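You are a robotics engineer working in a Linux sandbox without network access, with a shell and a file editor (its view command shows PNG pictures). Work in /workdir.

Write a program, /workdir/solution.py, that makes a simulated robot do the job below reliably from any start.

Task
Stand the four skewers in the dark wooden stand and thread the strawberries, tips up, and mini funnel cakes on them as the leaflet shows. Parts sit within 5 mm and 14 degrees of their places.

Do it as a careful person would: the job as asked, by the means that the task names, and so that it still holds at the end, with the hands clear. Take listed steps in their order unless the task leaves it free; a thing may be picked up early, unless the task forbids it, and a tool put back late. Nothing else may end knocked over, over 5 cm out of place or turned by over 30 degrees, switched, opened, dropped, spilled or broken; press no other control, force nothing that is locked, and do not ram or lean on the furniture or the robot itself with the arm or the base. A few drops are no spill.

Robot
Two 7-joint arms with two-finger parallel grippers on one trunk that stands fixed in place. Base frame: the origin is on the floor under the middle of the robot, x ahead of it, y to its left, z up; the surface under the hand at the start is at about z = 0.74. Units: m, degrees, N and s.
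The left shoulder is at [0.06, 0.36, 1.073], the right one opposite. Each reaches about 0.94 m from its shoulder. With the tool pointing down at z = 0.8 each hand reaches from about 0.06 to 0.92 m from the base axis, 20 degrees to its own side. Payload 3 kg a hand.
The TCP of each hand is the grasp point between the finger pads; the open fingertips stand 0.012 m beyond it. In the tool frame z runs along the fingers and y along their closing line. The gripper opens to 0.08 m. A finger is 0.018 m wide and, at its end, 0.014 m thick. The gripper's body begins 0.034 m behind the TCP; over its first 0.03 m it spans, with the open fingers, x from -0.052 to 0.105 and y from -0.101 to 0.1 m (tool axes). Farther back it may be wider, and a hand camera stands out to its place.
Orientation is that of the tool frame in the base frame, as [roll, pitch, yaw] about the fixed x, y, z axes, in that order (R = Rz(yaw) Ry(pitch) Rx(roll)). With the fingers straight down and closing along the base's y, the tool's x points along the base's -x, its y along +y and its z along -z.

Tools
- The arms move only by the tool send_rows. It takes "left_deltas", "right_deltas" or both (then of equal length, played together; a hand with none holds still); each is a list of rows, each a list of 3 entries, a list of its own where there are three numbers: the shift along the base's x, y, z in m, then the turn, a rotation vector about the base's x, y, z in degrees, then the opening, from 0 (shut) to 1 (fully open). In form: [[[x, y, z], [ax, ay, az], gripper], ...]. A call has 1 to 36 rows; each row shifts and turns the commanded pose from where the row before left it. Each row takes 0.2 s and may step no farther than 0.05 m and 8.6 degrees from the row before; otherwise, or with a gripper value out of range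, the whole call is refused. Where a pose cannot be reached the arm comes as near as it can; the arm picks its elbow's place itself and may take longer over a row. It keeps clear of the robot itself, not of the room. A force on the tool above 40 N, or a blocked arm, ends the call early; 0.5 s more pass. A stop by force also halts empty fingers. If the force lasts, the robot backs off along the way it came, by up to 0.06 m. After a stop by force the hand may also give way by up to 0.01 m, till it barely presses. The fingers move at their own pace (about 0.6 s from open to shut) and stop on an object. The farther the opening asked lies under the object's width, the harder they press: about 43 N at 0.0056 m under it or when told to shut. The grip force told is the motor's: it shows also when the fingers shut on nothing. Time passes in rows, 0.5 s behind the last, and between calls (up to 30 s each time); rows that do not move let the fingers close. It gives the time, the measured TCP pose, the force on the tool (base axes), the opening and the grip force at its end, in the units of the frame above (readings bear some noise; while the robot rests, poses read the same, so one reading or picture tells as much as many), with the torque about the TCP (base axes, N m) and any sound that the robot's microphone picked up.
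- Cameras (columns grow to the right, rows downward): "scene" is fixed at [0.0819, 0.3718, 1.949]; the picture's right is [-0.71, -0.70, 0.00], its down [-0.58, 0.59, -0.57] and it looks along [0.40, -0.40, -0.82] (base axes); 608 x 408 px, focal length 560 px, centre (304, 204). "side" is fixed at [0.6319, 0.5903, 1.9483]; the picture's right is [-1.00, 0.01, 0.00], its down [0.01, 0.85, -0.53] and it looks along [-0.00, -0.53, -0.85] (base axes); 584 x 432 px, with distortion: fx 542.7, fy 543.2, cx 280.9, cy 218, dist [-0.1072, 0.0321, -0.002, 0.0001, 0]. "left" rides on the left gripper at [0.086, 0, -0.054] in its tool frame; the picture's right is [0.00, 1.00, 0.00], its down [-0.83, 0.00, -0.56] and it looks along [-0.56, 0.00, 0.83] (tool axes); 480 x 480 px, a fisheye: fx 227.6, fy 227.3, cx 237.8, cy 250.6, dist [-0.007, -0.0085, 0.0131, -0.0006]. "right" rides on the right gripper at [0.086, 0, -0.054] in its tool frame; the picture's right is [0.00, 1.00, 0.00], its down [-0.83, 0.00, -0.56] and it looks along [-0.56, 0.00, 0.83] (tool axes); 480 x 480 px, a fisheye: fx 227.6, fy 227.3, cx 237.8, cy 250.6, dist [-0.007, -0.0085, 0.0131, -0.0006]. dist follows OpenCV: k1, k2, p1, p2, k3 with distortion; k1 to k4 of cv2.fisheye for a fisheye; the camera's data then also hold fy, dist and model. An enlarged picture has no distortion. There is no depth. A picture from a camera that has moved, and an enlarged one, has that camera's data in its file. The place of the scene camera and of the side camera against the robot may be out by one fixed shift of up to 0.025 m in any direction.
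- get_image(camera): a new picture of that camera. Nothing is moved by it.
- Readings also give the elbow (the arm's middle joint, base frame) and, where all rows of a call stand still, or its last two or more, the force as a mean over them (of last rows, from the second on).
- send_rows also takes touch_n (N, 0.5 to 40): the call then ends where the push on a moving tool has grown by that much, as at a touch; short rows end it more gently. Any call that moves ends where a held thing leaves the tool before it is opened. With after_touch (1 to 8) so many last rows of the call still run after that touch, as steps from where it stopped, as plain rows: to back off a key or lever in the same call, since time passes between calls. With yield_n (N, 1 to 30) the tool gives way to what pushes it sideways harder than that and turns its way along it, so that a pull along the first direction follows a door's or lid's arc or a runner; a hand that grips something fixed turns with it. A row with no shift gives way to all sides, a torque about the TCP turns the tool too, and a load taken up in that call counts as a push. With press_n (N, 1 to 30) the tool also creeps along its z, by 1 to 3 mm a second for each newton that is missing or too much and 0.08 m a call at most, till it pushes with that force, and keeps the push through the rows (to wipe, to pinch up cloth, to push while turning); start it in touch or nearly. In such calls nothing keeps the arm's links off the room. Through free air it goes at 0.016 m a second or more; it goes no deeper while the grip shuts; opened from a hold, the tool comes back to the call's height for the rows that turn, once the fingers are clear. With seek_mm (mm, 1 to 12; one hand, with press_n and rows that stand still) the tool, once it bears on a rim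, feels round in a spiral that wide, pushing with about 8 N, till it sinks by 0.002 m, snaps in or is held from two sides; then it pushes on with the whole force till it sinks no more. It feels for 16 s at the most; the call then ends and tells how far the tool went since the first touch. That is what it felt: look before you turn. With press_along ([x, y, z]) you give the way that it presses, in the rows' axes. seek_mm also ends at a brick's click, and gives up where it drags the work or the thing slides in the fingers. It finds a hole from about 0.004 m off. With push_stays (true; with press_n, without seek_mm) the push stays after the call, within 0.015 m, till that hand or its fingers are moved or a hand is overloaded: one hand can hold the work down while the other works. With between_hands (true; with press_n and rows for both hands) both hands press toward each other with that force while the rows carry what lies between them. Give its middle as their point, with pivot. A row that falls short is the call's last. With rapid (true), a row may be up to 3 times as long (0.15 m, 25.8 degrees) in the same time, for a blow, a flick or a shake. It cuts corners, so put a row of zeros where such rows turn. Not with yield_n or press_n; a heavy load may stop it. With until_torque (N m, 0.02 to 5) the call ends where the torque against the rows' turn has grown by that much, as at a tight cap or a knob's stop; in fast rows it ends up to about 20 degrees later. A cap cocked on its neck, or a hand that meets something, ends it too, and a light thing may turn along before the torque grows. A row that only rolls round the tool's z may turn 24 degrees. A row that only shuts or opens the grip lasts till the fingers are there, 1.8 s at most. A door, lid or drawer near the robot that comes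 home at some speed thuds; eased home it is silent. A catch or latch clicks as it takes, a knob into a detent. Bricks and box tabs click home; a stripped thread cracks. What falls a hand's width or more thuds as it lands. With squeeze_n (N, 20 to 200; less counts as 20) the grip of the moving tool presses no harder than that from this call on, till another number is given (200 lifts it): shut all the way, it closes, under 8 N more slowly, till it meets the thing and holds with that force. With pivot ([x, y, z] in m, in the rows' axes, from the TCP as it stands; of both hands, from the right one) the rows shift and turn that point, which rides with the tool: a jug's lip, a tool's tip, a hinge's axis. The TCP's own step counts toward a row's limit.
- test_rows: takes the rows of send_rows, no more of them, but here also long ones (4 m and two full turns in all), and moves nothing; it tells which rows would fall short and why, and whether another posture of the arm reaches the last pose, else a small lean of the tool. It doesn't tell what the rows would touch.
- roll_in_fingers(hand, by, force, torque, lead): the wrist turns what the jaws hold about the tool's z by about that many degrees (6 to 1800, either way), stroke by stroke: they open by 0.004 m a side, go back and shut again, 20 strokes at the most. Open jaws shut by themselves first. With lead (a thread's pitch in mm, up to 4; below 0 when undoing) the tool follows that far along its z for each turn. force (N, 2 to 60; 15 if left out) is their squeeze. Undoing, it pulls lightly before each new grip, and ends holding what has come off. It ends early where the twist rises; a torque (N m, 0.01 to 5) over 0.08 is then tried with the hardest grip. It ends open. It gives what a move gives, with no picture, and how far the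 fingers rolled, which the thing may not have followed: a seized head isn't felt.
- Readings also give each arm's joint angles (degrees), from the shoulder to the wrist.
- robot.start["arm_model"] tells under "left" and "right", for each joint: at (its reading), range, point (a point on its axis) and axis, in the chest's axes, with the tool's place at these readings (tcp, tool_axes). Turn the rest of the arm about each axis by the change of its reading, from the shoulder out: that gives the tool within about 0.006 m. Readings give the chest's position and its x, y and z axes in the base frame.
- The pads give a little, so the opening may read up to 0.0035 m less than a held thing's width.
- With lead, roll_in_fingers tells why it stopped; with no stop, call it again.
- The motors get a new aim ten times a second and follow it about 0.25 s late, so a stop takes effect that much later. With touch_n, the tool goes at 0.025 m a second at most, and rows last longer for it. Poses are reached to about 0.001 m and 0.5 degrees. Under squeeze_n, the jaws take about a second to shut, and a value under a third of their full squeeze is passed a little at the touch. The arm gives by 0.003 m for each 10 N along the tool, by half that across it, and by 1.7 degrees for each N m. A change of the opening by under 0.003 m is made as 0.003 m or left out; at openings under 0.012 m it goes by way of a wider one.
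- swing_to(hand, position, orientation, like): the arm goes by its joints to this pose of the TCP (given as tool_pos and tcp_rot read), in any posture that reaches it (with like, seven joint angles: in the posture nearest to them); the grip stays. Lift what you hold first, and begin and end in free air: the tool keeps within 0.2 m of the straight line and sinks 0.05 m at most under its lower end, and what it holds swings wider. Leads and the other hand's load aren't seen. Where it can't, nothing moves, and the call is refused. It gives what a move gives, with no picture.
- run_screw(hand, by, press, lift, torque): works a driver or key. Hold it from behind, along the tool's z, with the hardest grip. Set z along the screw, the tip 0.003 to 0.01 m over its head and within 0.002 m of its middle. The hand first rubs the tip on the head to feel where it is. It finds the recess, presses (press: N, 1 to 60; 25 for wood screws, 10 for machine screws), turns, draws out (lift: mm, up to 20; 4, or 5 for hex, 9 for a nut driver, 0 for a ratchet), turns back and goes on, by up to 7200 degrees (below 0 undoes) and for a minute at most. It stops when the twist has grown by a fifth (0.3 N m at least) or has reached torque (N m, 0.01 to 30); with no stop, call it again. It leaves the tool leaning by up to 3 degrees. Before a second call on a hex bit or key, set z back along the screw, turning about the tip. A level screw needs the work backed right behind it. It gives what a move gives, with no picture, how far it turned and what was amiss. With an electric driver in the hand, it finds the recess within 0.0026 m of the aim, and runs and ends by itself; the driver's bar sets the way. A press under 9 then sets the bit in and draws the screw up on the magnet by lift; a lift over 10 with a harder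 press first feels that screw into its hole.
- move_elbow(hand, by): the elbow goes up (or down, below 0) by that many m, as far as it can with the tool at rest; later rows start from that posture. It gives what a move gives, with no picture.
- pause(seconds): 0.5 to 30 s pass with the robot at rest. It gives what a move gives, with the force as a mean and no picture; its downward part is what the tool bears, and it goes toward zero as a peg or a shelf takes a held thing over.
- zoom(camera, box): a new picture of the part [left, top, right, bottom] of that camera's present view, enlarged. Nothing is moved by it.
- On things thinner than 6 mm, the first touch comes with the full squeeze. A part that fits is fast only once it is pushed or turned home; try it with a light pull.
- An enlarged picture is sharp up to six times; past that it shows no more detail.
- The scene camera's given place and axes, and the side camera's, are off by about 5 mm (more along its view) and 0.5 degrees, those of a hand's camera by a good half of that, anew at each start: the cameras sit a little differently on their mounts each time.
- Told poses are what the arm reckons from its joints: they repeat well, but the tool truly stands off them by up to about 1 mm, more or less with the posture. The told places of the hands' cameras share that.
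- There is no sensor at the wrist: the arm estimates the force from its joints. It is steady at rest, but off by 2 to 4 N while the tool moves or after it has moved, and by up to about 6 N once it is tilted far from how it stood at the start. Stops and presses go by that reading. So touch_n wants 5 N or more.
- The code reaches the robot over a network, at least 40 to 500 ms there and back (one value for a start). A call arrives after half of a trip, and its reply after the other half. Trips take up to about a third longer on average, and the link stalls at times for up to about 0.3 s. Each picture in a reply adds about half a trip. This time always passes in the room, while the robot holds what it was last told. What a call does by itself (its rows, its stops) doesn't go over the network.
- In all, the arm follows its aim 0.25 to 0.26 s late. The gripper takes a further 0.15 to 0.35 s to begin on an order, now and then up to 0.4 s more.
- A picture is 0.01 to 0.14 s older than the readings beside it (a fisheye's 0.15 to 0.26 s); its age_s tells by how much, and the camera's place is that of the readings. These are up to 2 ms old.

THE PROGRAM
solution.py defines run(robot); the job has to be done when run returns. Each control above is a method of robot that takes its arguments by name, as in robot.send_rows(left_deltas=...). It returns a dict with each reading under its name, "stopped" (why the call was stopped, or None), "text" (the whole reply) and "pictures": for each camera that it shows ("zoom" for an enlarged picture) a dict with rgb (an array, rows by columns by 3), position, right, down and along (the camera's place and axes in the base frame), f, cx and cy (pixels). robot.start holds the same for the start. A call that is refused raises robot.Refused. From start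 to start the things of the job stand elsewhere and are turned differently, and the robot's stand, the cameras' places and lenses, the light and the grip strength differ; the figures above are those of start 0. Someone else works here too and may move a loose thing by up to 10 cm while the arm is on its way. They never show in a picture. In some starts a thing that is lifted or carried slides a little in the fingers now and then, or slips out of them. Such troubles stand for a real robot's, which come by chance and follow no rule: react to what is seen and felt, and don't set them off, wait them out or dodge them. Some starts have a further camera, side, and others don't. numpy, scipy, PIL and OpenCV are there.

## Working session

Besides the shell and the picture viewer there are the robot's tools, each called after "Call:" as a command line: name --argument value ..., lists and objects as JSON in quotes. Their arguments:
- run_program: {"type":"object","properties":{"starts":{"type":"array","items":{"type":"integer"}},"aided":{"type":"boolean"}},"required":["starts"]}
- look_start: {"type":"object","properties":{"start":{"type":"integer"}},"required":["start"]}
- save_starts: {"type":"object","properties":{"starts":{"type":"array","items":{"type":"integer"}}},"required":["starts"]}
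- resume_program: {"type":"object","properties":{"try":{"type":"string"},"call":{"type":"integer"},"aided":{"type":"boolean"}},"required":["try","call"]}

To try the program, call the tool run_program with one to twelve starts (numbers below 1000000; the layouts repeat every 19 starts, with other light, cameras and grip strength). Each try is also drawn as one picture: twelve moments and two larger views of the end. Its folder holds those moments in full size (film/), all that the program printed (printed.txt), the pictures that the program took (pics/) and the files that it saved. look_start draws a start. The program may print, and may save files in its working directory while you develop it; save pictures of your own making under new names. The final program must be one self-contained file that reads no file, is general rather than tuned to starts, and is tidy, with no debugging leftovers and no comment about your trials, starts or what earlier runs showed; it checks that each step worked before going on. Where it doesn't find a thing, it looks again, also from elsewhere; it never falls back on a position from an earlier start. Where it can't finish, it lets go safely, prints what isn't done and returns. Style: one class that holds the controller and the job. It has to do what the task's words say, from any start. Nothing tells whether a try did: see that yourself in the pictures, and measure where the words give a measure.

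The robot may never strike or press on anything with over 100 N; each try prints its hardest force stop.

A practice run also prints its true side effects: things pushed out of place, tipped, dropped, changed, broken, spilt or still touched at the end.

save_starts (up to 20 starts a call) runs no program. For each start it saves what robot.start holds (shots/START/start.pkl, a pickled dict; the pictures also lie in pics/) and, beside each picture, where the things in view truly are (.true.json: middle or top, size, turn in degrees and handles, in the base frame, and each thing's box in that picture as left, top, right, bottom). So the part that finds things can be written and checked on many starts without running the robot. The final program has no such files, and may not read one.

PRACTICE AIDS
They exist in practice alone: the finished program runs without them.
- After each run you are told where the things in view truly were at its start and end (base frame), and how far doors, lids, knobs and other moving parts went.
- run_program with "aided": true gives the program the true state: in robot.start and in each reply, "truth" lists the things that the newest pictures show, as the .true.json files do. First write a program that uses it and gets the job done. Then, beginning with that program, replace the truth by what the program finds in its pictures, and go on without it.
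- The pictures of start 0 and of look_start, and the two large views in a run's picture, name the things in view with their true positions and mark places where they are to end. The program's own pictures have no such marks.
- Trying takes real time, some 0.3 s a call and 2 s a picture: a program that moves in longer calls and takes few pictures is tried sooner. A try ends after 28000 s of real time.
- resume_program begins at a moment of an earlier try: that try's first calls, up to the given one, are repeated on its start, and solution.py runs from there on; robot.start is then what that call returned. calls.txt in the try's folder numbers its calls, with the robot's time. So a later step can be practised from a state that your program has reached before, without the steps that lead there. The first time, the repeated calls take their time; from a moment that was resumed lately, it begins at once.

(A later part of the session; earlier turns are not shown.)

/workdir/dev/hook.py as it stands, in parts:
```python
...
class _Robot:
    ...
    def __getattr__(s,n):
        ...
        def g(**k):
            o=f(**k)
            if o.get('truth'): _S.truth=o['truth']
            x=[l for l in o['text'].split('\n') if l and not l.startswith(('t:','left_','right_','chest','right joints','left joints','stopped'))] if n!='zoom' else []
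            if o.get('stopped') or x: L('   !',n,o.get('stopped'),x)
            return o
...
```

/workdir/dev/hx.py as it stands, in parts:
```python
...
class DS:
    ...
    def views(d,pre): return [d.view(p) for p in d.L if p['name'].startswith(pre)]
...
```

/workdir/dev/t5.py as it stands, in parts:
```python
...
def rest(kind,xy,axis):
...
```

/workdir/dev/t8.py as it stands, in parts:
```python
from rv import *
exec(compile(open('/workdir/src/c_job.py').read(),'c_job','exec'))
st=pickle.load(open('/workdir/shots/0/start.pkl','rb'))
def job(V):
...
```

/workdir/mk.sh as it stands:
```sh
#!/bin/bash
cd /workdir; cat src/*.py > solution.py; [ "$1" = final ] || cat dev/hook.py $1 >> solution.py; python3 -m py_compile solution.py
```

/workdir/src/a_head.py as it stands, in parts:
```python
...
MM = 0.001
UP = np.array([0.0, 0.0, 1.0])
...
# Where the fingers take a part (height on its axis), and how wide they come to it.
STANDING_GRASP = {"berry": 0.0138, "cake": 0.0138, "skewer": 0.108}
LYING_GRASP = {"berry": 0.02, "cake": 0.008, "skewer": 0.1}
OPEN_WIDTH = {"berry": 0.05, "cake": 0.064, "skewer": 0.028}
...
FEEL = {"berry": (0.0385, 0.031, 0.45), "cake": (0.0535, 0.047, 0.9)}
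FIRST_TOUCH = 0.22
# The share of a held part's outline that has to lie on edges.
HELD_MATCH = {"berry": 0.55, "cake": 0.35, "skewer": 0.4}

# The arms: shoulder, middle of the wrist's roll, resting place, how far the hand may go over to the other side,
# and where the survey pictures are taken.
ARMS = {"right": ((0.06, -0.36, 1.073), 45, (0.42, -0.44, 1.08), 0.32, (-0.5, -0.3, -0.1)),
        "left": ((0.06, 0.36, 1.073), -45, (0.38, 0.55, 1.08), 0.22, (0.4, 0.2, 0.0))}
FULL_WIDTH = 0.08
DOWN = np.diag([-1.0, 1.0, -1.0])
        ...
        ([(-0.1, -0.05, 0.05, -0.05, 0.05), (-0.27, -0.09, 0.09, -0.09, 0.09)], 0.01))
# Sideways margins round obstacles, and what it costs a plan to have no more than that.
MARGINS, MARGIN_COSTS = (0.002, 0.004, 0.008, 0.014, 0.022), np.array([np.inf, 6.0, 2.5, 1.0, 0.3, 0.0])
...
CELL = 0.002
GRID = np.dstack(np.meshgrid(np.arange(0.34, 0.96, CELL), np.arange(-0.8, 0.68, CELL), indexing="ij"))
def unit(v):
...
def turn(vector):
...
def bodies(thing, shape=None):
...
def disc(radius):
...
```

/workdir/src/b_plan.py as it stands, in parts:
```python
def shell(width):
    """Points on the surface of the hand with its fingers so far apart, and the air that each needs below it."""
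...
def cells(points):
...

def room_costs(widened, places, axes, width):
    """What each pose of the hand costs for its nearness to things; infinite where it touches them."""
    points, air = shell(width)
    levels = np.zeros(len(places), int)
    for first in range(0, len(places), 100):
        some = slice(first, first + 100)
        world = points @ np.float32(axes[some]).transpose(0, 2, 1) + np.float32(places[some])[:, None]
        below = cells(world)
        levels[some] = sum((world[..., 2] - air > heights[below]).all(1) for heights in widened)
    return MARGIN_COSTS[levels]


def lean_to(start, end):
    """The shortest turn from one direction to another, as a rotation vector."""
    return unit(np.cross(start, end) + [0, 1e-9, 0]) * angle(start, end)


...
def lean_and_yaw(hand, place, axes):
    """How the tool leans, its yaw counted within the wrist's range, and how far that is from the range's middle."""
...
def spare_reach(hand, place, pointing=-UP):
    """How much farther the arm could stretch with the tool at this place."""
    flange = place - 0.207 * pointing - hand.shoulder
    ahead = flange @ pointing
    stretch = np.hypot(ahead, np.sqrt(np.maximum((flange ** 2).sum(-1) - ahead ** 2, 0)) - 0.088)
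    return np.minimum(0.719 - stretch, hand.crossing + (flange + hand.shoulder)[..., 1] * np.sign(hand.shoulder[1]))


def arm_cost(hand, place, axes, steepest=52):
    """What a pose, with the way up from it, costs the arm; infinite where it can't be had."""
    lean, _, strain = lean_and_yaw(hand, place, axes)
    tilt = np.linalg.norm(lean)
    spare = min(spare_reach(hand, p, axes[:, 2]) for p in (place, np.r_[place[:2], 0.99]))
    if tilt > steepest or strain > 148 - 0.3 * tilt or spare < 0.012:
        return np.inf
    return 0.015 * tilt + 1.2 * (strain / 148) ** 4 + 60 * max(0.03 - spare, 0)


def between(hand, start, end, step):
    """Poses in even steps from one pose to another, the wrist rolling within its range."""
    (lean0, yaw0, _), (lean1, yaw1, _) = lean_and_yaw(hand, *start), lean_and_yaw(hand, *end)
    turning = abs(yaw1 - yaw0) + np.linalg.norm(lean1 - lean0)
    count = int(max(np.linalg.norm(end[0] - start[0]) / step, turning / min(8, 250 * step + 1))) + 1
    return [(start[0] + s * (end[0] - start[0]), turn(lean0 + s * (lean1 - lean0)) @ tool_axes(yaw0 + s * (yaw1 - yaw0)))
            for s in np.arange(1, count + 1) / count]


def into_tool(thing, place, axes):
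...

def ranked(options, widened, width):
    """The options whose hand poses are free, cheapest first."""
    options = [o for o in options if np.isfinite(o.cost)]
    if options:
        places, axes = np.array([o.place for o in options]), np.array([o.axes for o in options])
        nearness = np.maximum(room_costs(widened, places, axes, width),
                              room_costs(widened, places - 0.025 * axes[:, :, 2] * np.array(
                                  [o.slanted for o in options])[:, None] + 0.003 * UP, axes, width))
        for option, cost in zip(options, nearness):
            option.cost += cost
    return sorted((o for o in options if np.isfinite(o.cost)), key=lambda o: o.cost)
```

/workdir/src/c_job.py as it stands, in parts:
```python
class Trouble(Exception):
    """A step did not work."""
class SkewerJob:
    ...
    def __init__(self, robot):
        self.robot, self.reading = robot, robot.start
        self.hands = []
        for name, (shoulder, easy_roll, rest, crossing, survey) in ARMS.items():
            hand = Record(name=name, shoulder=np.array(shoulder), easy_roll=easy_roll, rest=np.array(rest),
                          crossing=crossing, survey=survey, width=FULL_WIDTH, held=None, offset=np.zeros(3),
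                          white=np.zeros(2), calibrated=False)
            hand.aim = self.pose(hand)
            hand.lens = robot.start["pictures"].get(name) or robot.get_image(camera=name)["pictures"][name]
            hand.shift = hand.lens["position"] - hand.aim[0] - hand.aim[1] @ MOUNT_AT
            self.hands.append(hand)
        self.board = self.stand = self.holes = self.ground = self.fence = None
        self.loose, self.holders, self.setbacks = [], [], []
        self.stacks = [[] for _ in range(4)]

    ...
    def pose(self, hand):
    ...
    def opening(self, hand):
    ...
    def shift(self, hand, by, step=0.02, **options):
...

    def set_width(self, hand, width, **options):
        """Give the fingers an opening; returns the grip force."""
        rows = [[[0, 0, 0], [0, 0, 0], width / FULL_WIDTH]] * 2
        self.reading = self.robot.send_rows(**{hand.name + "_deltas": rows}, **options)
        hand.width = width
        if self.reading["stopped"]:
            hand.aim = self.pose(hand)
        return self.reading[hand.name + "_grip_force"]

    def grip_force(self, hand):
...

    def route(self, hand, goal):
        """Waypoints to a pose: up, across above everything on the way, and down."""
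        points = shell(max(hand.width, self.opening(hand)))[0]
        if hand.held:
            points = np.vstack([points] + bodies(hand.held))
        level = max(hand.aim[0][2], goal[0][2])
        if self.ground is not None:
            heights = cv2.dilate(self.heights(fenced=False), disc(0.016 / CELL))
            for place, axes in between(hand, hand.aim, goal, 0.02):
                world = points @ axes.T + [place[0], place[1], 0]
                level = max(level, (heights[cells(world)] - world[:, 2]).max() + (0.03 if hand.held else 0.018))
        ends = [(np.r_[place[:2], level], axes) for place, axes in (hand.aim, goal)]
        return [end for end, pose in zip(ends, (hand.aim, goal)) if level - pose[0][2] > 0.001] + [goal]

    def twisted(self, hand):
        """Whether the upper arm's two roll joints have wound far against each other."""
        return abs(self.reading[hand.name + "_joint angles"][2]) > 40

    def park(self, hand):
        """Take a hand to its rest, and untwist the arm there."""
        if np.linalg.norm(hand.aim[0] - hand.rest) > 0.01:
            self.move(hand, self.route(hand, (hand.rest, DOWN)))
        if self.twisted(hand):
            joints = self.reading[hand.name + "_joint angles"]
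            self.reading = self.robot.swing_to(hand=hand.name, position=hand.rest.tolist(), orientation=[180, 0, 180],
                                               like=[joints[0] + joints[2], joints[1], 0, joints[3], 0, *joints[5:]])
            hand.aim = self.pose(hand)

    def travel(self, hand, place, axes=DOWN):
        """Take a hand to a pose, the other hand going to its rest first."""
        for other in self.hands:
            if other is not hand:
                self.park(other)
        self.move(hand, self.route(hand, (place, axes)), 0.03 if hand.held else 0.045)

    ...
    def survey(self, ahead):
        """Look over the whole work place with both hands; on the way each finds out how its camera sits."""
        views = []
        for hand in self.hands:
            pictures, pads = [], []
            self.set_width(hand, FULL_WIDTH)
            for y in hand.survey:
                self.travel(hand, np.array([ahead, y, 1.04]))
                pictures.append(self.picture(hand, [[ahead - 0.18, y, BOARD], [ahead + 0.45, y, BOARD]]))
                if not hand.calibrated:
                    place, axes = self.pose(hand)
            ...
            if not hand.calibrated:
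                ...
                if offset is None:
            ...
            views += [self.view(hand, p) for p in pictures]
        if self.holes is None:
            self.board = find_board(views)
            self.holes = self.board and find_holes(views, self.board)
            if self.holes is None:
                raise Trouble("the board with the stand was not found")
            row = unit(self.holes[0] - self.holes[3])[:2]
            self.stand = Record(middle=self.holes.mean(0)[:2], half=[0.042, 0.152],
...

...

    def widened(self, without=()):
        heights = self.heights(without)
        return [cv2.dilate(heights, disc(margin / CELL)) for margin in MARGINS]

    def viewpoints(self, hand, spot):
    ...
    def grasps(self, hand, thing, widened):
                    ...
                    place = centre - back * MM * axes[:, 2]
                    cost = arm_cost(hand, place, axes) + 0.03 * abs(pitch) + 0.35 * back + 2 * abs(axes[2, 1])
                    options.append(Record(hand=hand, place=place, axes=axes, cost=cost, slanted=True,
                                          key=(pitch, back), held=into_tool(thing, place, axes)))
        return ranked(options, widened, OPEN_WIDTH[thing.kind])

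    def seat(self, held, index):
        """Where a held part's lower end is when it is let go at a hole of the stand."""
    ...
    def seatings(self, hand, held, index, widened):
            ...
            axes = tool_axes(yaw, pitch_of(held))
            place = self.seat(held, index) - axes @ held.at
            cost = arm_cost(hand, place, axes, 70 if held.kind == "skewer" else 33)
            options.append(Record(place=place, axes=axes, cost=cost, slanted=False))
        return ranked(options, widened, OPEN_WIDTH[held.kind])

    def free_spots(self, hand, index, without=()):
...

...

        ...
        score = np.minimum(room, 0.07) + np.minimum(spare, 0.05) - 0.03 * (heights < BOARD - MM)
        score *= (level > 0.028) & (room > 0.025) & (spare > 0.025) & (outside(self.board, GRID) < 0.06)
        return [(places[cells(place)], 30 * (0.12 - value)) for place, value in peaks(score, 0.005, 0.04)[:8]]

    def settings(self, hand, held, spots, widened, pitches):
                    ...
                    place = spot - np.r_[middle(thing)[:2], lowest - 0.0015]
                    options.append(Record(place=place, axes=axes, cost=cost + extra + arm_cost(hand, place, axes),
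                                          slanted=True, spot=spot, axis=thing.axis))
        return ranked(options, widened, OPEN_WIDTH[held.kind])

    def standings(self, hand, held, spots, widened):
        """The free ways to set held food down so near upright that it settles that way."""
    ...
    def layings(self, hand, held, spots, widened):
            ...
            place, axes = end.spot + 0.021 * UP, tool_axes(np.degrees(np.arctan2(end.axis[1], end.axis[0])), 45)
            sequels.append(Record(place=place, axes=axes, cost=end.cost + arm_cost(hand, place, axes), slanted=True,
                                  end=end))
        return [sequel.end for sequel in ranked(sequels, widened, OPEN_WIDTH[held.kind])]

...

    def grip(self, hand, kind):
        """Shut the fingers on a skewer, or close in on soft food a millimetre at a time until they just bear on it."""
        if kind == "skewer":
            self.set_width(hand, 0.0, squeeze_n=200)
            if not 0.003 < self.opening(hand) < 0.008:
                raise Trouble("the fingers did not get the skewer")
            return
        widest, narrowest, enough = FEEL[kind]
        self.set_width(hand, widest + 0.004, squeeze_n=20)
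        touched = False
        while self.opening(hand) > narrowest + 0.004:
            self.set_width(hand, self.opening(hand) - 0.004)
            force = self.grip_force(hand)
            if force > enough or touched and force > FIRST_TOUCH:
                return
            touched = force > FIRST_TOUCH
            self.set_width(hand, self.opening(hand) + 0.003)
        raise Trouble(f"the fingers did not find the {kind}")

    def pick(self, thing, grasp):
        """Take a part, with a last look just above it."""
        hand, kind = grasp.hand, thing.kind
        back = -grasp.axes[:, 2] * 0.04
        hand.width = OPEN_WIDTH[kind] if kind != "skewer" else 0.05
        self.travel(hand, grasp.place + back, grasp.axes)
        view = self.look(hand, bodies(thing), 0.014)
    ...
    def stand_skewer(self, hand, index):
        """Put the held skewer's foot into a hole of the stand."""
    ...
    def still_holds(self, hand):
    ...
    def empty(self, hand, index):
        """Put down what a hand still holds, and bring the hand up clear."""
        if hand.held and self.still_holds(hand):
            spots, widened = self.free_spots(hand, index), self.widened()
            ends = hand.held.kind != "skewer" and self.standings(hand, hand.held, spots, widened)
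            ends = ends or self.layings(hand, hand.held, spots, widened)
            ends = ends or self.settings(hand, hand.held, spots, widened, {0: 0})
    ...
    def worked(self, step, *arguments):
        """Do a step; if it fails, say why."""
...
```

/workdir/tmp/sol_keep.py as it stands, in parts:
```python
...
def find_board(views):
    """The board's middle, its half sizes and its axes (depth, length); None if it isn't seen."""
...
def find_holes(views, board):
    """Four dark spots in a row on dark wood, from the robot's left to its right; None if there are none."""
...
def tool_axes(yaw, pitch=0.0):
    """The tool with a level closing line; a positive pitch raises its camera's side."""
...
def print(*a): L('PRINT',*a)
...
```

Call:
resume_program --try "023_start45" --call 167 --aided true

```text
start 45: the program ran to its end; ended at 244 s after 4 calls; force stops 0; side effects: skewer berry is still touched; skewer is still touched; picture: runs/035_start45/film.png
truly, at the start (base frame, m): bamboo skewer middle [0.6, 0.025, 0.818], turned -90.0 degrees; cored strawberry middle [0.585, 0.101, 0.769], turned 165.0 degrees; mini funnel cake middle [0.522, -0.245, 0.748], turned -61.0 degrees; cored strawberry middle [0.519, 0.13, 0.757], turned -108.0 degrees; bamboo skewer middle [0.6, -0.045, 0.818], turned -90.0 degrees; mini funnel cake middle [0.646, -0.426, 0.76], turned -18.0 degrees; cored strawberry middle [0.649, 0.267, 0.769], turned -62.0 degrees; mini funnel cake middle [0.624, -0.522, 0.756], turned 3.0 degrees; bamboo skewer middle [0.6, -0.115, 0.818], turned -90.0 degrees; mini funnel cake middle [0.736, -0.348, 0.76], turned 81.0 degrees; cored strawberry middle [0.707, 0.395, 0.756], turned 0.0 degrees; mini funnel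 cake middle [0.843, -0.371, 0.76], turned 127.0 degrees; bamboo skewer middle [0.6, -0.185, 0.818], turned -90.0 degrees; cored strawberry middle [0.748, 0.181, 0.769], turned 9.0 degrees; mini funnel cake middle [0.734, -0.439, 0.76], turned -109.0 degrees; cored strawberry middle [0.822, 0.294, 0.769], turned -44.0 degrees
truly, at the end (base frame, m): bamboo skewer middle [0.6, 0.025, 0.818], turned -90.0 degrees; cored strawberry middle [0.585, 0.101, 0.769], turned 165.0 degrees; mini funnel cake middle [0.522, -0.245, 0.748], turned -61.0 degrees; cored strawberry middle [0.519, 0.13, 0.757], turned -108.0 degrees; bamboo skewer middle [0.6, -0.045, 0.818], turned -90.0 degrees; mini funnel cake middle [0.646, -0.426, 0.76], turned -18.0 degrees; cored strawberry middle [0.644, 0.237, 0.768], turned 171.0 degrees; mini funnel cake middle [0.624, -0.522, 0.756], turned 3.0 degrees; bamboo skewer middle [0.6, -0.115, 0.818], turned -90.0 degrees; mini funnel cake middle [0.736, -0.348, 0.76], turned 81.0 degrees; cored strawberry middle [0.707, 0.395, 0.756], turned 0.0 degrees; mini funnel cake middle [0.843, -0.371, 0.76], turned 127.0 degrees; bamboo skewer middle [0.6, -0.185, 0.818], turned -90.0 degrees; cored strawberry middle [0.723, 0.198, 0.777], turned -7.0 degrees; mini funnel cake middle [0.734, -0.439, 0.76], turned -109.0 degrees; cored strawberry middle [0.822, 0.294, 0.769], turned -44.0 degrees
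.786]}], 'pictures': []}
{'stopped': None, 'text': 'every row is in reach', 'every row is in reach': '', 'truth': [{'name': 'bamboo skewer', 'centre': [0.6, 0.025, 0.818], 'size': [0.027, 0.027, 0.132], 'yaw': -90.0, 'tilt': 0, 'foot_top_z': [0.752, 0.884]}, {'name': 'cored strawberry', 'centre': [0.585, 0.101, 0.769], 'size': [0.038, 0.036, 0.034], 'yaw': 165.0, 'tilt': 0, 'foot_top_z': [0.752, 0.786]}, {'name': 'mini funnel cake', 'centre': [0.522, -0.245, 0.748], 'size': [0.052, 0.052, 0.016], 'yaw': -61.0, 'tilt': 0, 'foot_top_z': [0.74, 0.756]}, {'name': 'cored strawberry', 'centre': [0.519, 0.13, 0.757], 'size': [0.038, 0.036, 0.034], 'yaw': -108.0, 'tilt': 0, 'foot_top_z': [0.74, 0.774]}, {'name': 'bamboo skewer', 'centre': [0.6, -0.045, 0.818], 'size': [0.027, 0.027, 0.132], 'yaw': -90.0, 'tilt': 0, 'foot_top_z': [0.752, 0.884]}, {'name': 'mini funnel cake', 'centre': [0.646, -0.426, 0.76], 'size': [0.052, 0.052, 0.016], 'yaw': -18.0, 'tilt': 0, 'foot_top_z': [0.752, 0.768]}, {'name': 'cored strawberry', 'centre': [0.644, 0.237, 0.768], 'size': [0.038, 0.036, 0.034], 'yaw': 171.0, 'tilt': 105, 'foot_top_z': [0.741, 0.796]}, {'name': 'mini funnel cake', 'centre': [0.624, -0.522, 0.756], 'size': [0.052, 0.052, 0.016], 'yaw': 3.0, 'tilt': 21, 'foot_top_z': [0.739, 0.773]}, {'name': 'bamboo skewer', 'centre': [0.6, -0.115, 0.818], 'size': [0.027, 0.027, 0.132], 'yaw': -90.0, 'tilt': 0, 'foot_top_z': [0.752, 0.884]}, {'name': 'mini funnel cake', 'centre': [0.736, -0.348, 0.76], 'size': [0.052, 0.052, 0.016], 'yaw': 81.0, 'tilt': 0, 'foot_top_z': [0.752, 0.768]}, {'name': 'cored strawberry', 'centre': [0.707, 0.395, 0.756], 'size': [0.038, 0.036, 0.034], 'yaw': 0.0, 'tilt': 106, 'foot_top_z': [0.734, 0.778]}, {'name': 'mini funnel cake', 'centre': [0.843, -0.371, 0.76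], 'size': [0.052, 0.052, 0.016], 'yaw': 127.0, 'tilt': 0, 'foot_top_z': [0.752, 0.768]}, {'name': 'bamboo skewer', 'centre': [0.6, -0.185, 0.818], 'size': [0.027, 0.027, 0.132], 'yaw': -90.0, 'tilt': 0, 'foot_top_z': [0.752, 0.884]}, {'name': 'cored strawberry', 'centre': [0.723, 0.198, 0.777], 'size': [0.038, 0.036, 0.034], 'yaw': -7.0, 'tilt': 65, 'foot_top_z': [0.749, 0.804]}, {'name': 'mini funnel cake', 'centre': [0.734, -0.439, 0.76], 'size': [0.052, 0.052, 0.016], 'yaw': -109.0, 'tilt': 0, 'foot_top_z': [0.752, 0.768]}, {'name': 'cored strawberry', 'centre': [0.822, 0.294, 0.769], 'size': [0.038, 0.036, 0.034], 'yaw': -44.0, 'tilt': 0, 'foot_top_z': [0.752, 0.786]}], 'pictures': []}
```

```bash
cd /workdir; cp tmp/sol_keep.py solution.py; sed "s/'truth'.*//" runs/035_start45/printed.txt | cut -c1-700
```

```text
[0.7228, 0.1979, 0.778] [179.8, -45.1, 90.3] [25.4, 59.7, -2.3, 72.0, -40.1, 74.5, -45.6] [0.3461, 0.2279, 1.1611]
{'stopped': None, 'text': 'every row is in reach', 'every row is in reach': '', 
{'stopped': None, 'text': 'every row is in reach', 'every row is in reach': '', 
```

View /workdir/runs/035_start45/both.png

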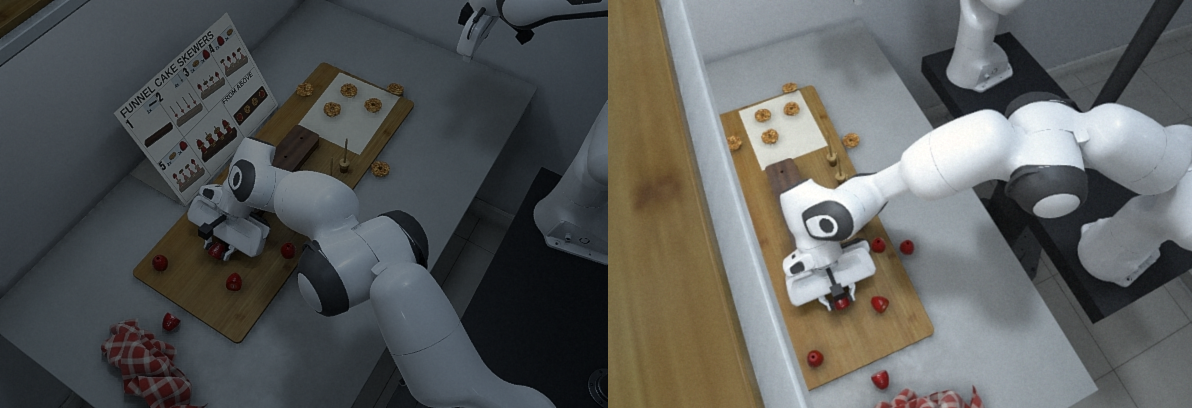

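```bash
cd /workdir; cp -r src tmp/src_035; python3 - <<'EOF'
import re
def sub(f,a,b,n=1):
    s=open(f).read(); assert s.count(a)>=1,(f,a); open(f,'w').write(s.replace(a,b) if n==0 else s.replace(a,b,n))
H,P,J='src/a_head.py','src/b_plan.py','src/c_job.py'
sub(H,'"skewer": 0.108}','"skewer": 0.104}')
sub(H,'FIRST_TOUCH = 0.22\n','''FIRST_TOUCH = 0.22
# The fingers travel by whole millimetres, and squeeze on if they meet a thing before they have passed the opening
# asked. So on food they are asked for this much more than where they are to land.
SHORT_OF = 0.00025
''')
sub(H,'# Sideways margins round','''# The forearm as balls of one radius: how far each lies along the wrist's hinge, and back toward the elbow.
FOREARM = np.array([(-0.02, 0), (0.035, 0), (0.085, 0), (0.085, 0.07), (0.06, 0.14), (0, 0.2), (0, 0.28)])
FOREARM_RADIUS = 0.066
# Sideways margins round''')
s=open(P).read()
a=s.index('def room_costs'); b=s.index('def lean_to')
s=s[:a]+'''def room_costs(widened, places, axes, width):
    """What each pose of the hand costs for its nearness to things; infinite where it touches them."""
    points, air = shell(width)
    levels = np.zeros(len(places), int)
    for first in range(0, len(places), 100):
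        some = slice(first, first + 100)
        world = points @ np.float32(axes[some]).transpose(0, 2, 1) + np.float32(places[some])[:, None]
        below = cells(world)
        levels[some] = sum((world[..., 2] - air > heights[below]).all(1) for heights in widened.hand)
    return MARGIN_COSTS[levels]


'''+s[b:]
a=s.index('def arm_cost'); b=s.index('def between')
s=s[:a]+'''def dot(a, b):
    return (a * b).sum(-1, keepdims=True)


def posture(hand, places, axes):
    """The arm at these poses with its elbow up.

    Gives the balls of the forearm, the sines of the wrist's bend downward and sideways, and how far the
    wrist's roll is from the middle of its range.
    """
    pointing = axes[..., 2]
    wrist = flange = places - 0.207 * pointing - hand.shoulder
    forward = unit(flange * [1, 1, 0])
    for _ in range(6):
        natural = unit(np.cross(np.cross(wrist, UP), pointing))
        across = forward - dot(forward, pointing) * pointing
        bend = dot(across, natural)
        out = unit(across + natural * np.maximum(0.1 - bend, 0))
        wrist = flange - 0.088 * out
        span = np.sqrt(dot(wrist, wrist))
        dip = np.arccos(np.minimum((span ** 2 + 0.0476) / (0.7856 * span), 1)) - np.arcsin(wrist[:, 2:] / span) + 0.211
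        forward = unit(wrist * [1, 1, 0]) * np.cos(dip) - UP * np.sin(dip)
    hinge = np.cross(pointing, out)
    roll = np.degrees(np.arctan2(dot(axes[..., 0], hinge), -dot(axes[..., 0], out)))[:, 0]
    balls = (wrist + hand.shoulder)[:, None] + FOREARM @ np.stack([hinge, -forward], axis=1)
    return Record(balls=balls, bend=bend[:, 0], sideways=np.linalg.norm(across - bend * natural, axis=1),
                  strain=np.abs((roll - hand.easy_roll + 180) % 360 - 180))


def arm_costs(hand, widened, places, axes, steepest):
    """What each pose, with the way up from it, costs the arm; infinite where it can't be had."""
    arm = posture(hand, places, axes)
    tilt = np.degrees(np.arccos(np.clip(-axes[:, 2, 2], -1, 1)))
    spare = np.minimum(*(spare_reach(hand, p, axes[..., 2]) for p in (places, places * [1, 1, 0] + 0.99 * UP)))
    clear = (arm.balls[..., 2] - FOREARM_RADIUS > widened.arm[cells(arm.balls)]).all(1)
    # A wrist that is nearly straight would flip over if it were bent sideways.
    steady = (arm.bend > 0.1) | (arm.bend > -0.25) & (arm.sideways < 0.12)
    able = clear & steady & (tilt < steepest) & (arm.strain < 148) & (spare > 0.012)
    costs = 0.015 * tilt + 1.2 * (arm.strain / 148) ** 4 + 60 * np.maximum(0.03 - spare, 0)
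    return np.where(able, costs + 3 * np.maximum(0.25 - arm.bend, 0), np.inf)


'''+s[b:]
a=s.index('def ranked')
s=s[:a]+'''def ranked(hand, options, widened, kind, steepest=52, slanted=True):
    """The options whose hand poses are free and within the arm's range, cheapest first."""
    if not options:
        return []
    places, axes = np.array([o.place for o in options]), np.array([o.axes for o in options])
    costs = arm_costs(hand, widened, places, axes, steepest)
    able = np.isfinite(costs)
    drawn_back = places - 0.025 * slanted * axes[..., 2] + 0.003 * UP
    costs[able] += np.maximum(*(room_costs(widened, p[able], axes[able], OPEN_WIDTH[kind]) for p in (places, drawn_back)))
    for option, cost in zip(options, costs):
        option.cost += cost
    return sorted((o for o in options if np.isfinite(o.cost) and lean_and_yaw(hand, o.place, o.axes)[2] < 160),
                  key=lambda o: o.cost)
'''
s=s.replace('''    ahead = flange @ pointing
''','''    ahead = (flange * pointing).sum(-1)
''')
open(P,'w').write(s)

s=open(J).read()
a=s.index('    def route'); b=s.index('    def travel')
s=s[:a]+'''    def route(self, hand, goal):
        """Waypoints to a pose: up, across above everything on the way, and down."""
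        points = shell(max(hand.width, self.opening(hand)))[0]
        if hand.held:
            points = np.vstack([points] + bodies(hand.held))
        level = min(hand.aim[0][2], goal[0][2])
        if self.ground is not None:
            heights = self.heights(fenced=False)
            for_hand, for_arm = (cv2.dilate(heights, disc(margin / CELL)) for margin in (0.016, FOREARM_RADIUS))
            for place, axes in between(hand, hand.aim, goal, 0.02):
                world = points @ axes.T + [place[0], place[1], 0]
                balls = posture(hand, place[None], axes[None]).balls[0] - place[2] * UP
                level = max(level, (for_hand[cells(world)] - world[:, 2]).max() + (0.03 if hand.held else 0.018),
                            (for_arm[cells(balls)] - balls[:, 2]).max() + FOREARM_RADIUS + 0.01)
        return [(np.r_[place[:2], level], axes) for place, axes in (hand.aim, goal) if level - place[2] > 0.001] + [goal]

    def twisted(self, hand):
        """Whether the roll joints of the upper arm or of the wrist have wound far against each other."""
        joints = self.reading[hand.name + "_joint angles"]
        return abs(joints[2]) > 40 or abs(joints[4]) > 100

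    def park(self, hand):
        """Take a hand to its rest, and untwist the arm there."""
        if np.linalg.norm(hand.aim[0] - hand.rest) > 0.01:
            if not self.worked(self.move, hand, self.route(hand, (hand.rest, DOWN))):
                self.shift(hand, UP * max(0.98 - hand.aim[0][2], 0))
        if self.twisted(hand) or np.linalg.norm(hand.aim[0] - hand.rest) > 0.01:
            self.reading = self.robot.swing_to(hand=hand.name, position=hand.rest.tolist(), orientation=[180, 0, 180],
                                               like=hand.rest_joints)
            hand.aim = self.pose(hand)

'''+s[b:]
s=s.replace('''        return [cv2.dilate(heights, disc(margin / CELL)) for margin in MARGINS]
''','''        return Record(hand=[cv2.dilate(heights, disc(margin / CELL)) for margin in MARGINS],
                      arm=cv2.dilate(heights, disc(FOREARM_RADIUS / CELL)))
''').replace('''    def widened(self, without=()):
''','''    def widened(self, without=()):
        """The heights with everything widened by each of the hand's margins, and by the forearm's radius."""
''')
s=s.replace('''                    cost = arm_cost(hand, place, axes) + 0.03 * abs(pitch) + 0.35 * back + 2 * abs(axes[2, 1])
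                    options.append(Record(hand=hand, place=place, axes=axes, cost=cost, slanted=True,
                                          key=(pitch, back), held=into_tool(thing, place, axes)))
        return ranked(options, widened, OPEN_WIDTH[thing.kind])''','''                    options.append(Record(hand=hand, place=place, axes=axes, key=(pitch, back),
                                          cost=0.03 * abs(pitch) + 0.35 * back + 2 * abs(axes[2, 1]),
                                          held=into_tool(thing, place, axes)))
        return ranked(hand, options, widened, thing.kind)''')
s=s.replace('''            place = self.seat(held, index) - axes @ held.at
            cost = arm_cost(hand, place, axes, 70 if held.kind == "skewer" else 33)
            options.append(Record(place=place, axes=axes, cost=cost, slanted=False))
        return ranked(options, widened, OPEN_WIDTH[held.kind])''','''            options.append(Record(place=self.seat(held, index) - axes @ held.at, axes=axes, cost=0))
        return ranked(hand, options, widened, held.kind, 70 if held.kind == "skewer" else 33, slanted=False)''')
s=s.replace('''                    options.append(Record(place=place, axes=axes, cost=cost + extra + arm_cost(hand, place, axes),
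                                          slanted=True, spot=spot, axis=thing.axis))
        return ranked(options, widened, OPEN_WIDTH[held.kind])''','''                    options.append(Record(place=place, axes=axes, cost=cost + extra, spot=spot, axis=thing.axis))
        return ranked(hand, options, widened, held.kind)''')
s=s.replace('''            sequels.append(Record(place=place, axes=axes, cost=end.cost + arm_cost(hand, place, axes), slanted=True,
                                  end=end))
        return [sequel.end for sequel in ranked(sequels, widened, OPEN_WIDTH[held.kind])]''','''            sequels.append(Record(place=place, axes=axes, cost=end.cost, end=end))
        return [sequel.end for sequel in ranked(hand, sequels, widened, held.kind)]''')
s=s.replace('''        score *= (level > 0.028)''','''        score -= 0.04 * np.linalg.norm(GRID - self.stand.middle, axis=2)
        score *= (level > 0.028)''')
a=s.index('    def grip(self'); b=s.index('    def pick')
s=s[:a]+'''    def grip(self, hand, kind):
        """Shut the fingers on a skewer, or close in on soft food a millimetre at a time until they just bear on it."""
        if kind == "skewer":
            self.set_width(hand, 0.0)
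            if not 0.003 < self.opening(hand) < 0.008:
                raise Trouble("the fingers did not get the skewer")
            return
        widest, narrowest, enough = FEEL[kind]
        self.set_width(hand, widest + 0.008)
        above = self.opening(hand) - 0.004
        self.set_width(hand, above)
        touched = False
        while above > narrowest + 0.004:
            # The smallest move is 3 mm, so each step is 4 mm in and 3 mm out. The reading is coarse, hence the mean.
            above = (above + self.opening(hand)) / 2
            self.set_width(hand, above - 0.004 + SHORT_OF)
            force = self.grip_force(hand)
            if force > enough or touched and force > FIRST_TOUCH:
                return
            touched = force > FIRST_TOUCH
            above += force / FINGER_STIFFNESS - MM
            self.set_width(hand, above + SHORT_OF)
        raise Trouble(f"the fingers did not find the {kind}")

'''+s[b:]
s=s.replace('''    def set_width(self, hand, width, **options):''','''    def set_width(self, hand, width):''').replace('''{hand.name + "_deltas": rows}, **options)
        hand.width = width''','''{hand.name + "_deltas": rows})
        hand.width = width''')
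s=s.replace('''(shoulder, easy_roll, rest, crossing, survey) in''','''(shoulder, easy_roll, rest, rest_joints, crossing, survey) in''').replace('''                          crossing=crossing, survey=survey, width=FULL_WIDTH, held=None, offset=np.zeros(3),
                          white=np.zeros(2), calibrated=False)''','''                          rest_joints=rest_joints, crossing=crossing, survey=survey, width=FULL_WIDTH, held=None,
                          offset=np.zeros(3), white=np.zeros(2), calibrated=False)''')
s=s.replace('''        if self.holes is None:
            self.board = find_board(views)
            self.holes = self.board and find_holes(views, self.board)
            if self.holes is None:
                raise Trouble("the board with the stand was not found")
''','''        if not any(self.stacks):
            board = find_board(views)
            holes = board and find_holes(views, board)
            if holes is None:
                raise Trouble("the board with the stand was not found")
            self.board, self.holes = board, holes
''')
s=s.replace('''        if hand.held and self.still_holds(hand):
            spots''','''        if hand.held and self.still_holds(hand):
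            if hand.held.kind == "skewer":
                return self.stand_skewer(hand, index)
            spots''').replace('''            ends = hand.held.kind != "skewer" and self.standings(hand, hand.held, spots, widened)
''','''            ends = self.standings(hand, hand.held, spots, widened)
''').replace('''"""Put down what a hand still holds, and bring the hand up clear."""''','''"""Put down the food that a hand still holds, or stand its skewer, and bring the hand up clear."""''')
open(J,'w').write(s)
sub(H,'SHORT_OF = 0.00025\n','SHORT_OF = 0.00025\nFINGER_STIFFNESS = 3500  # N/m\n')
sub(H,'''# The arms: shoulder, middle of the wrist's roll, resting place, how far the hand may go over to the other side,
# and where the survey pictures are taken.
ARMS = {"right": ((0.06, -0.36, 1.073), 45, (0.42, -0.44, 1.08), 0.32, (-0.5, -0.3, -0.1)),
        "left": ((0.06, 0.36, 1.073), -45, (0.38, 0.55, 1.08), 0.22, (0.4, 0.2, 0.0))}''','''# The arms: shoulder, middle of the wrist's roll, resting place and its joint angles, how far the hand may go over
# to the other side, and where the survey pictures are taken.
ARMS = {"right": ((0.06, -0.36, 1.073), 45, (0.42, -0.44, 1.08), [-13, -31, 0, 145, 0, 66, -13], 0.32, (-0.5, -0.3, -0.1)),
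        "left": ((0.06, 0.36, 1.073), -45, (0.38, 0.55, 1.08), [-31, -31, 0, 145, 0, 66, -31], 0.22, (0.4, 0.2, 0.0))}''')
EOF
grep -h ' plan ' runs/023*/log.txt | grep -o 'j \[.*' | sort | uniq -c | sort -rn | head -5; cat dev/t5.py dev/hx.py; sed -i "s/if o.get('stopped') or x: L/if n!='zoom' and any(2.6<o.get(h+'_grip_force',0) and o[h+'_grip_width']>0.02 for h in ('left','right')): L('   !HARD',n,[(o[h+'_grip_force'],o[h+'_grip_width']) for h in ('left','right')])\n            if o.get('stopped') or x: L/" dev/hook.py; ./mk.sh
```

```text
      1 j [-28.  20.  24. 116. -11.  46.   2.]
      1 j [-28.  12.  25. 128.  -7.  42.   2.]
      1 j [-26.   8.  10. 131.  -2.  41. -14.]
      1 j [-24.   8.  11. 132.  -2.  40. -12.]
      1 j [-20.  47.  50.  88. -39.  64.  38.]
# offline planner test: lying berry at many places/headings on an otherwise finished board
from t8 import *
d=DS(int(sys.argv[1])); V=d.views('sur_'); j=job(V); j.take_stock(V)
for t in j.loose:
    if t.kind=='skewer': j.holders.append(part('holder',t.at))
for kinds in (("skewer",)*4,)+LAYERS[:2]:
    for i,k in enumerate(kinds): j.stacks[i].append(j.next_on(k,i))
rng=np.random.default_rng(int(sys.argv[2]))
def rest(kind,xy,axis):
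    t=part(kind,[0,0,0],axis); low=min(b[:,2].min() for b in bodies(t)); t.at=np.r_[xy-middle(t)[:2],j.level(np.array(xy))-low]; return t
print('holes',j.holes.mean(0)*1000,'board',j.board.middle*1000,j.board.half*1000)
for n in range(int(sys.argv[3])):
    xy=j.holes.mean(0)[:2]+rng.uniform([-0.25,-0.1],[0.08,0.5]); tilt=rng.choice([105,105,105,180,0])
    th=rest('berry',xy,turn([0,0,rng.uniform(0,360)])@turn([0,tilt,0])@UP); out=f"{middle(th)*1000} t{tilt} h{np.degrees(np.arctan2(th.axis[1],th.axis[0])):.0f}:"
    if any(np.linalg.norm(xy-h.at[:2])<0.033 for h in j.holders) or abs(outside(j.stand,xy))<0.018 or abs(outside(j.board,xy))<0.018 or min(np.linalg.norm(j.holes[:,:2]-xy,axis=1))<0.04: continue
    t0=time.time()
    for k in range(4):
        j.loose=[th]
        try: p=j.plan(th,3)
        except Trouble as e: out+=' NONE'; break
        out+=f" {p.grasp.hand.name[0]}{p.grasp.key}c{p.grasp.cost:.1f}"
        if p.direct: out+=' ok'; break
        t=angle(p.end.axis,UP); out+=f'>{t:.0f}'
        th=rest('berry',p.end.spot[:2],UP if t<45 else unit(p.end.axis*[1,1,0])*np.sin(np.radians(105))+UP*np.cos(np.radians(105)))
    print(out,'%.0fs'%(time.time()-t0),flush=True)
import sys; sys.path.insert(0,'/workdir/dev')
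from ds import *
import time
for _f in sorted(glob.glob('/workdir/src/[ab]_*.py')): exec(compile(open(_f).read(),_f,'exec'))
CAL=pickle.load(open('/workdir/tmp/cal.pkl','rb'))
class DS:
    def __init__(d,s):
        d.L=load(s); d.s=s; d.c={}
        for h in ('right','left'):
            mk=lambda p,w=0:make_view(p,np.zeros(3),np.zeros(3),w,0.08)
            ps=[p for p in d.L if p['name'].startswith('sur_'+h)]; V=[mk(p) for p in ps]
            c=np.vstack([v.image[::4,::4,1:].reshape(-1,2) for v in V]); w=np.median(c[c[:,1]<np.median(c[:,1])],0)
            sh=np.mean([v.tcp-p['tool'][h][0] for v,p in zip(V,ps)],0)
            off=camera_offset([mk(p) for p in d.L if p['name'].startswith('fin_'+h)])
            d.c[h]=(sh,off,w)
        d.T=d.L[0]['all']
    def view(d,p): v=make_view(p,*d.c[p['hand']],p['width'][p['hand']]); v.hand=p['hand']; return v
    def views(d,pre): return [d.view(p) for p in d.L if p['name'].startswith(pre)]
def draw(v,things,shape=None):
    im=(255*(v.rgb/255.)**0.8).astype(np.uint8); im[v.free==0]//=2
    for t in things:
        for P in bodies(t,shape):
            cv2.polylines(im,[(cv2.convexHull(project(v,P).astype(np.float32))*16).astype(np.int32)],True,(0,255,255),1,cv2.LINE_AA,4)
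    return im[::-1,::-1]
```

```bash
cd /workdir; sed -i 's/-31, 0, 145, 0, 66/-32, 0, 149, 0, 64/' src/a_head.py; ./mk.sh; cd dev; cat t8.py; cat > t10.py <<'EOF'
from t8 import *
d=DS(22); V=d.views('sur_'); j=job(V)
R,Lf=j.hands
for h,p,lean,yaw,J in ((Lf,[619,76.7,768.6],[-19.8,1.2,0],-93.5,[14.2, 40.4, 11.4, 111.5, 28.1, 24.6, -96.1]),(Lf,[634,166.7,1067.4],[11.7,43.7,0],-15,[12.9, 60.1, 17.0, 25.9, -8.9, 139.9, 8.0]),(Lf,[586.8,178.8,812.4],[-19.9,-34.7,0],-30.2,[-6.7, 35.9, 22.9, 141.7, -1.4, -33.2, -21.1]),(Lf,[722.8,197.9,778],[45,0,0],90,[25.4, 59.7, -2.3, 72.0, -40.1, 74.5, -45.6]),(Lf,[722.8,197.9,778],[45,0,0],-90,[25.4, 59.7, -2.3, 72.0, -40.1, 74.5, -45.6]),(R,[460,-220,754],[0,0,0],0,0),(R,[430,-360,754],[0,0,0],0,0)):
    a=posture(h,np.array([p])*MM,(turn(lean)@tool_axes(yaw))[None]); print(np.degrees(np.arcsin([a.bend,a.sideways])).T.round(),a.strain.round(),(a.balls[0,2]*1000).round(),J)
EOF
python3 t10.py; timeout 500 python3 t5.py 22 0 30
```

```text
from rv import *
exec(compile(open('/workdir/src/c_job.py').read(),'c_job','exec'))
st=pickle.load(open('/workdir/shots/0/start.pkl','rb'))
def job(V):
    j=SkewerJob(Record(start=st)); j.board=find_board(V); j.holes=find_holes(V,j.board)
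    row=unit(j.holes[0]-j.holes[3])[:2]; j.stand=Record(middle=j.holes.mean(0)[:2],half=[0.042,0.152],axes=np.array([[row[1],-row[0]],row]).T)
    return j
if __name__=='__main__':
  for s in STARTS[:5]:
    d=DS(s); V=d.views('sur_'); j=job(V); t0=time.time(); j.take_stock(V)
    print(s,'%.1fs'%(time.time()-t0),' '.join('%s%.2f/%.0f'%(t.kind[0],t.match,1000*min(np.linalg.norm(t.at[:2]-x['centre'][:2]) for x in d.T if t.kind in x['name'])) for t in j.loose))Traceback (most recent call last):
  File "/workdir/dev/t10.py", line 2, in <module>
    d=DS(22); V=d.views('sur_'); j=job(V)
                ~~~~~~~^^^^^^^^
  File "/workdir/dev/hx.py", line 18, in views
    def views(d,pre): return [d.view(p) for p in d.L if p['name'].startswith(pre)]
                              ~~~~~~^^^
  File "/workdir/dev/hx.py", line 17, in view
    def view(d,p): v=make_view(p,*d.c[p['hand']],p['width'][p['hand']]); v.hand=p['hand']; return v
                     ~~~~~~~~~^^^^^^^^^^^^^^^^^^^^^^^^^^^^^^^^^^^^^^^^^
  File "/workdir/src/a_head.py", line 169, in make_view
    view = Record(image=image, rgb=picture["rgb"], at=told + tool @ offset, axes=axes, f=picture["f"],
                                                             ~~~~~^~~~~~~~
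ValueError: matmul: Input operand 1 does not have enough dimensions (has 0, gufunc core with signature (n?,k),(k,m?)->(n?,m?) requires 1)
Traceback (most recent call last):
  File "/workdir/dev/t5.py", line 3, in <module>
    d=DS(int(sys.argv[1])); V=d.views('sur_'); j=job(V); j.take_stock(V)
                              ~~~~~~~^^^^^^^^
  File "/workdir/dev/hx.py", line 18, in views
    def views(d,pre): return [d.view(p) for p in d.L if p['name'].startswith(pre)]
                              ~~~~~~^^^
  File "/workdir/dev/hx.py", line 17, in view
    def view(d,p): v=make_view(p,*d.c[p['hand']],p['width'][p['hand']]); v.hand=p['hand']; return v
                     ~~~~~~~~~^^^^^^^^^^^^^^^^^^^^^^^^^^^^^^^^^^^^^^^^^
  File "/workdir/src/a_head.py", line 169, in make_view
    view = Record(image=image, rgb=picture["rgb"], at=told + tool @ offset, axes=axes, f=picture["f"],
                                                             ~~~~~^~~~~~~~
ValueError: matmul: Input operand 1 does not have enough dimensions (has 0, gufunc core with signature (n?,k),(k,m?)->(n?,m?) requires 1)
```

```bash
cd /workdir/dev; cat t9.py; python3 t9.py 2>&1 | cut -c1-200 | tail -22; sed -i 's/d.c\[h\]=(sh,off,w)/d.c[h]=(sh,np.zeros(3) if off is None else off,w)/' hx.py; python3 t10.py; timeout 500 python3 t5.py 22 0 30
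```

```text
from rv import *
import inspect
src=open('/workdir/src/b_find.py').read().replace("    return offset if level < 0.0015","    DBG.append((level*1000,offset*1000))\n    return offset if level < 0.0015").replace("        k = 1 + stats[1:, cv2.CC_STAT_AREA].argmax()\n        sights","        k = 1 + stats[1:, cv2.CC_STAT_AREA].argmax(); IM.append(np.hstack([crop*2,mask*100+(_==k)*150])); AR.append(stats[k,4])\n        sights")
exec(src); DBG=[];IM=[];AR=[]
for run in sorted(glob.glob('/workdir/runs/02[2-9]*')+glob.glob('/workdir/runs/015*')):
    R=RV(run.split('/')[-1]); ids=[i for i,k in R.K.items() if i<25 and k['tag']=='survey' and not np.any(k['args'][1])]
    for g in range(0,len(ids),1):
        pass
    groups=[[1,2,3],[10,11,12]]+([[22-9,0,0]] if 0 else [])
    for g in groups:
        V=[R.v(i) for i in g]; n=len(IM); r=camera_offset(V); print(run[-11:],V[0].rgb.shape[:2],round(V[0].f),'level %.2f'%DBG[-1][0],DBG[-1][1],AR[-2:],r is None)
        if run[-2:] not in ('45','52') or '022' in run: del IM[n:]
mont(IM,4,300,H=170)
/022_start5 (480, 480) 222 level 0.10 [1.4 3.2 1.4] [np.int32(1824), np.int32(1788)] False
022_start52 (480, 480) 222 level 0.43 [ 1.  -0.2  3. ] [np.int32(1940), np.int32(1901)] False
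022_start52 (480, 480) 222 level 0.21 [ 4.  2. -6.] [np.int32(1438), np.int32(1436)] False
/023_start4 (480, 480) 222 level 0.05 [-1.2  0.4  1.8] [np.int32(1948), np.int32(1901)] False
/023_start4 (480, 480) 222 level 0.10 [1.6 0.4 1.1] [np.int32(1827), np.int32(1825)] False
023_start41 (480, 480) 222 level 0.63 [-3.9  1.1  0.9] [np.int32(1943), np.int32(1862)] False
023_start41 (480, 480) 222 level 0.34 [ 0.3  2.9 -1.8] [np.int32(1664), np.int32(1670)] False
023_start45 (480, 480) 222 level 0.86 [-1.1 -1.1  3.5] [np.int32(1980), np.int32(1778)] False
023_start45 (480, 480) 222 level 0.99 [-6.4  1.6  5. ] [np.int32(1971), np.int32(2256)] False
023_start46 (480, 480) 222 level 0.38 [-1.5  0.4  3.9] [np.int32(2017), np.int32(2019)] False
023_start46 (480, 480) 222 level 0.71 [ 1.3 -1.4 -1.7] [np.int32(1633), np.int32(1708)] False
/023_start5 (480, 480) 222 level 0.13 [ 4.1 -1.  -0.1] [np.int32(1629), np.int32(1674)] False
/023_start5 (480, 480) 222 level 0.10 [1.3 3.2 1.4] [np.int32(1818), np.int32(1789)] False
023_start52 (480, 480) 222 level 0.42 [ 1.  -0.2  3. ] [np.int32(1940), np.int32(1901)] False
023_start52 (480, 480) 222 level 0.33 [ 4.  2. -6.] [np.int32(1399), np.int32(1431)] False
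Traceback (most recent call last):
  File "/workdir/dev/t9.py", line 6, in <module>
    R=RV(run.split('/')[-1]); ids=[i for i,k in R.K.items() if i<25 and k['tag']=='survey' and not np.any(k['args'][1])]
  File "/workdir/dev/rv.py", line 7, in __init__
    def __init__(s,run): s.run=run; s.K={k['id']:k for k in pickle.load(open(f'/workdir/runs/{run}/views.pkl','rb'))}
                                                                        ~~~~^^^^^^^^^^^^^^^^^^^^^^^^^^^^^^^^^^^^^^^
FileNotFoundError: [Errno 2] No such file or directory: '/workdir/runs/024_start41/views.pkl'
[[22. 17.]] [59.] [553.  53. 999.] [14.2, 40.4, 11.4, 111.5, 28.1, 24.6, -96.1]
[[41.  1.]] [49.] [ 692.   70. 1280.] [12.9, 60.1, 17.0, 25.9, -8.9, 139.9, 8.0]
[[-33.   5.]] [3.] [413. 137. 974.] [-6.7, 35.9, 22.9, 141.7, -1.4, -33.2, -21.1]
[[70. 13.]] [180.] [600.  53. 926.] [25.4, 59.7, -2.3, 72.0, -40.1, 74.5, -45.6]
[[70. 13.]] [0.] [600.  53. 926.] [25.4, 59.7, -2.3, 72.0, -40.1, 74.5, -45.6]
[[8. 0.]] [64.] [ 405. -329.  961.] 0
[[2. 0.]] [45.] [ 342. -445.  961.] 0
holes [692. -28. 786.] board [661. -27.] [160. 430.]
[682.7 198.2 768.3] t105 h-66: l(-105, 0)c3.2>105 l(-60, 2)c3.5>30 r(0, 0)c0.0 ok 6s
[442.9 386.4 757. ] t0 h0: l(-10, 2)c1.6 ok 1s
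[540.9 125.6 769. ] t0 h0: r(0, 0)c0.0 ok 1s
[568.6 470.3 757. ] t180 h-7: l(-180, 0)c5.6>140 l(-60, 2)c3.3>30 r(0, 0)c0.0 ok 6s
[668.2 262.3 769. ] t0 h0: l(-10, 2)c1.2 ok 1s
[544.4 163.5 769. ] t180 h-24: r(-130, 0)c4.7>110 l(80, 2)c3.8>35 r(0, 0)c0.0 ok 6s
[560.1 214.9 769. ] t0 h0: r(0, 0)c0.0 ok 1s
[716.8 344.3 768.3] t105 h-44: l(-90, 0)c2.9>105 l(-60, 2)c3.5>30 r(0, 0)c0.0 ok 6s
[461.3  73.7 756.3] t105 h54: r(-105, 10)c6.7>105 r(-60, 2)c3.3>30 r(0, 0)c0.0 ok 5s
[590.6 349.8 769. ] t180 h19: l(-130, 0)c4.7>110 l(-60, 2)c3.5>30 r(0, 0)c0.0 ok 6s
[649.6 428.3 756.3] t105 h-16: NONE 1s
[607.  127.1 768.3] t105 h-137: l(-75, 6)c5.8>105 l(-60, 2)c3.5>30 r(0, 0)c0.0 ok 6s
[770.4 441.4 756.3] t105 h-87: l(-70, 10)c6.4>35 r(0, 0)c0.0 ok 3s
[606.1 189.6 768.3] t105 h-77: l(-95, 0)c3.0>105 l(-60, 2)c3.5>30 r(0, 0)c0.0 ok 6s
[578.8 312.7 769. ] t180 h-24: l(-130, 0)c4.7>110 l(-60, 2)c3.5>30 r(0, 0)c0.0 ok 6s
[479.9 309.4 757. ] t180 h-26: l(-140, 0)c5.8>120 l(-60, 2)c3.5>30 r(0, 0)c0.0 ok 6s
[ 761.4 -119.2  768.3] t105 h-7: NONE 1s
[757.9 -38.7 769. ] t0 h0: NONE 1s
[735.7 365.4 768.3] t105 h84: l(80, 8)c8.2>35 r(0, 0)c0.0 ok 3s
[706.6 426.1 756.3] t105 h96: l(-95, 0)c4.5>105 l(-60, 2)c3.5>30 r(0, 0)c0.0 ok 6s
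```

```bash
cd /workdir; ./mk.sh
```

```text
(no output)
```

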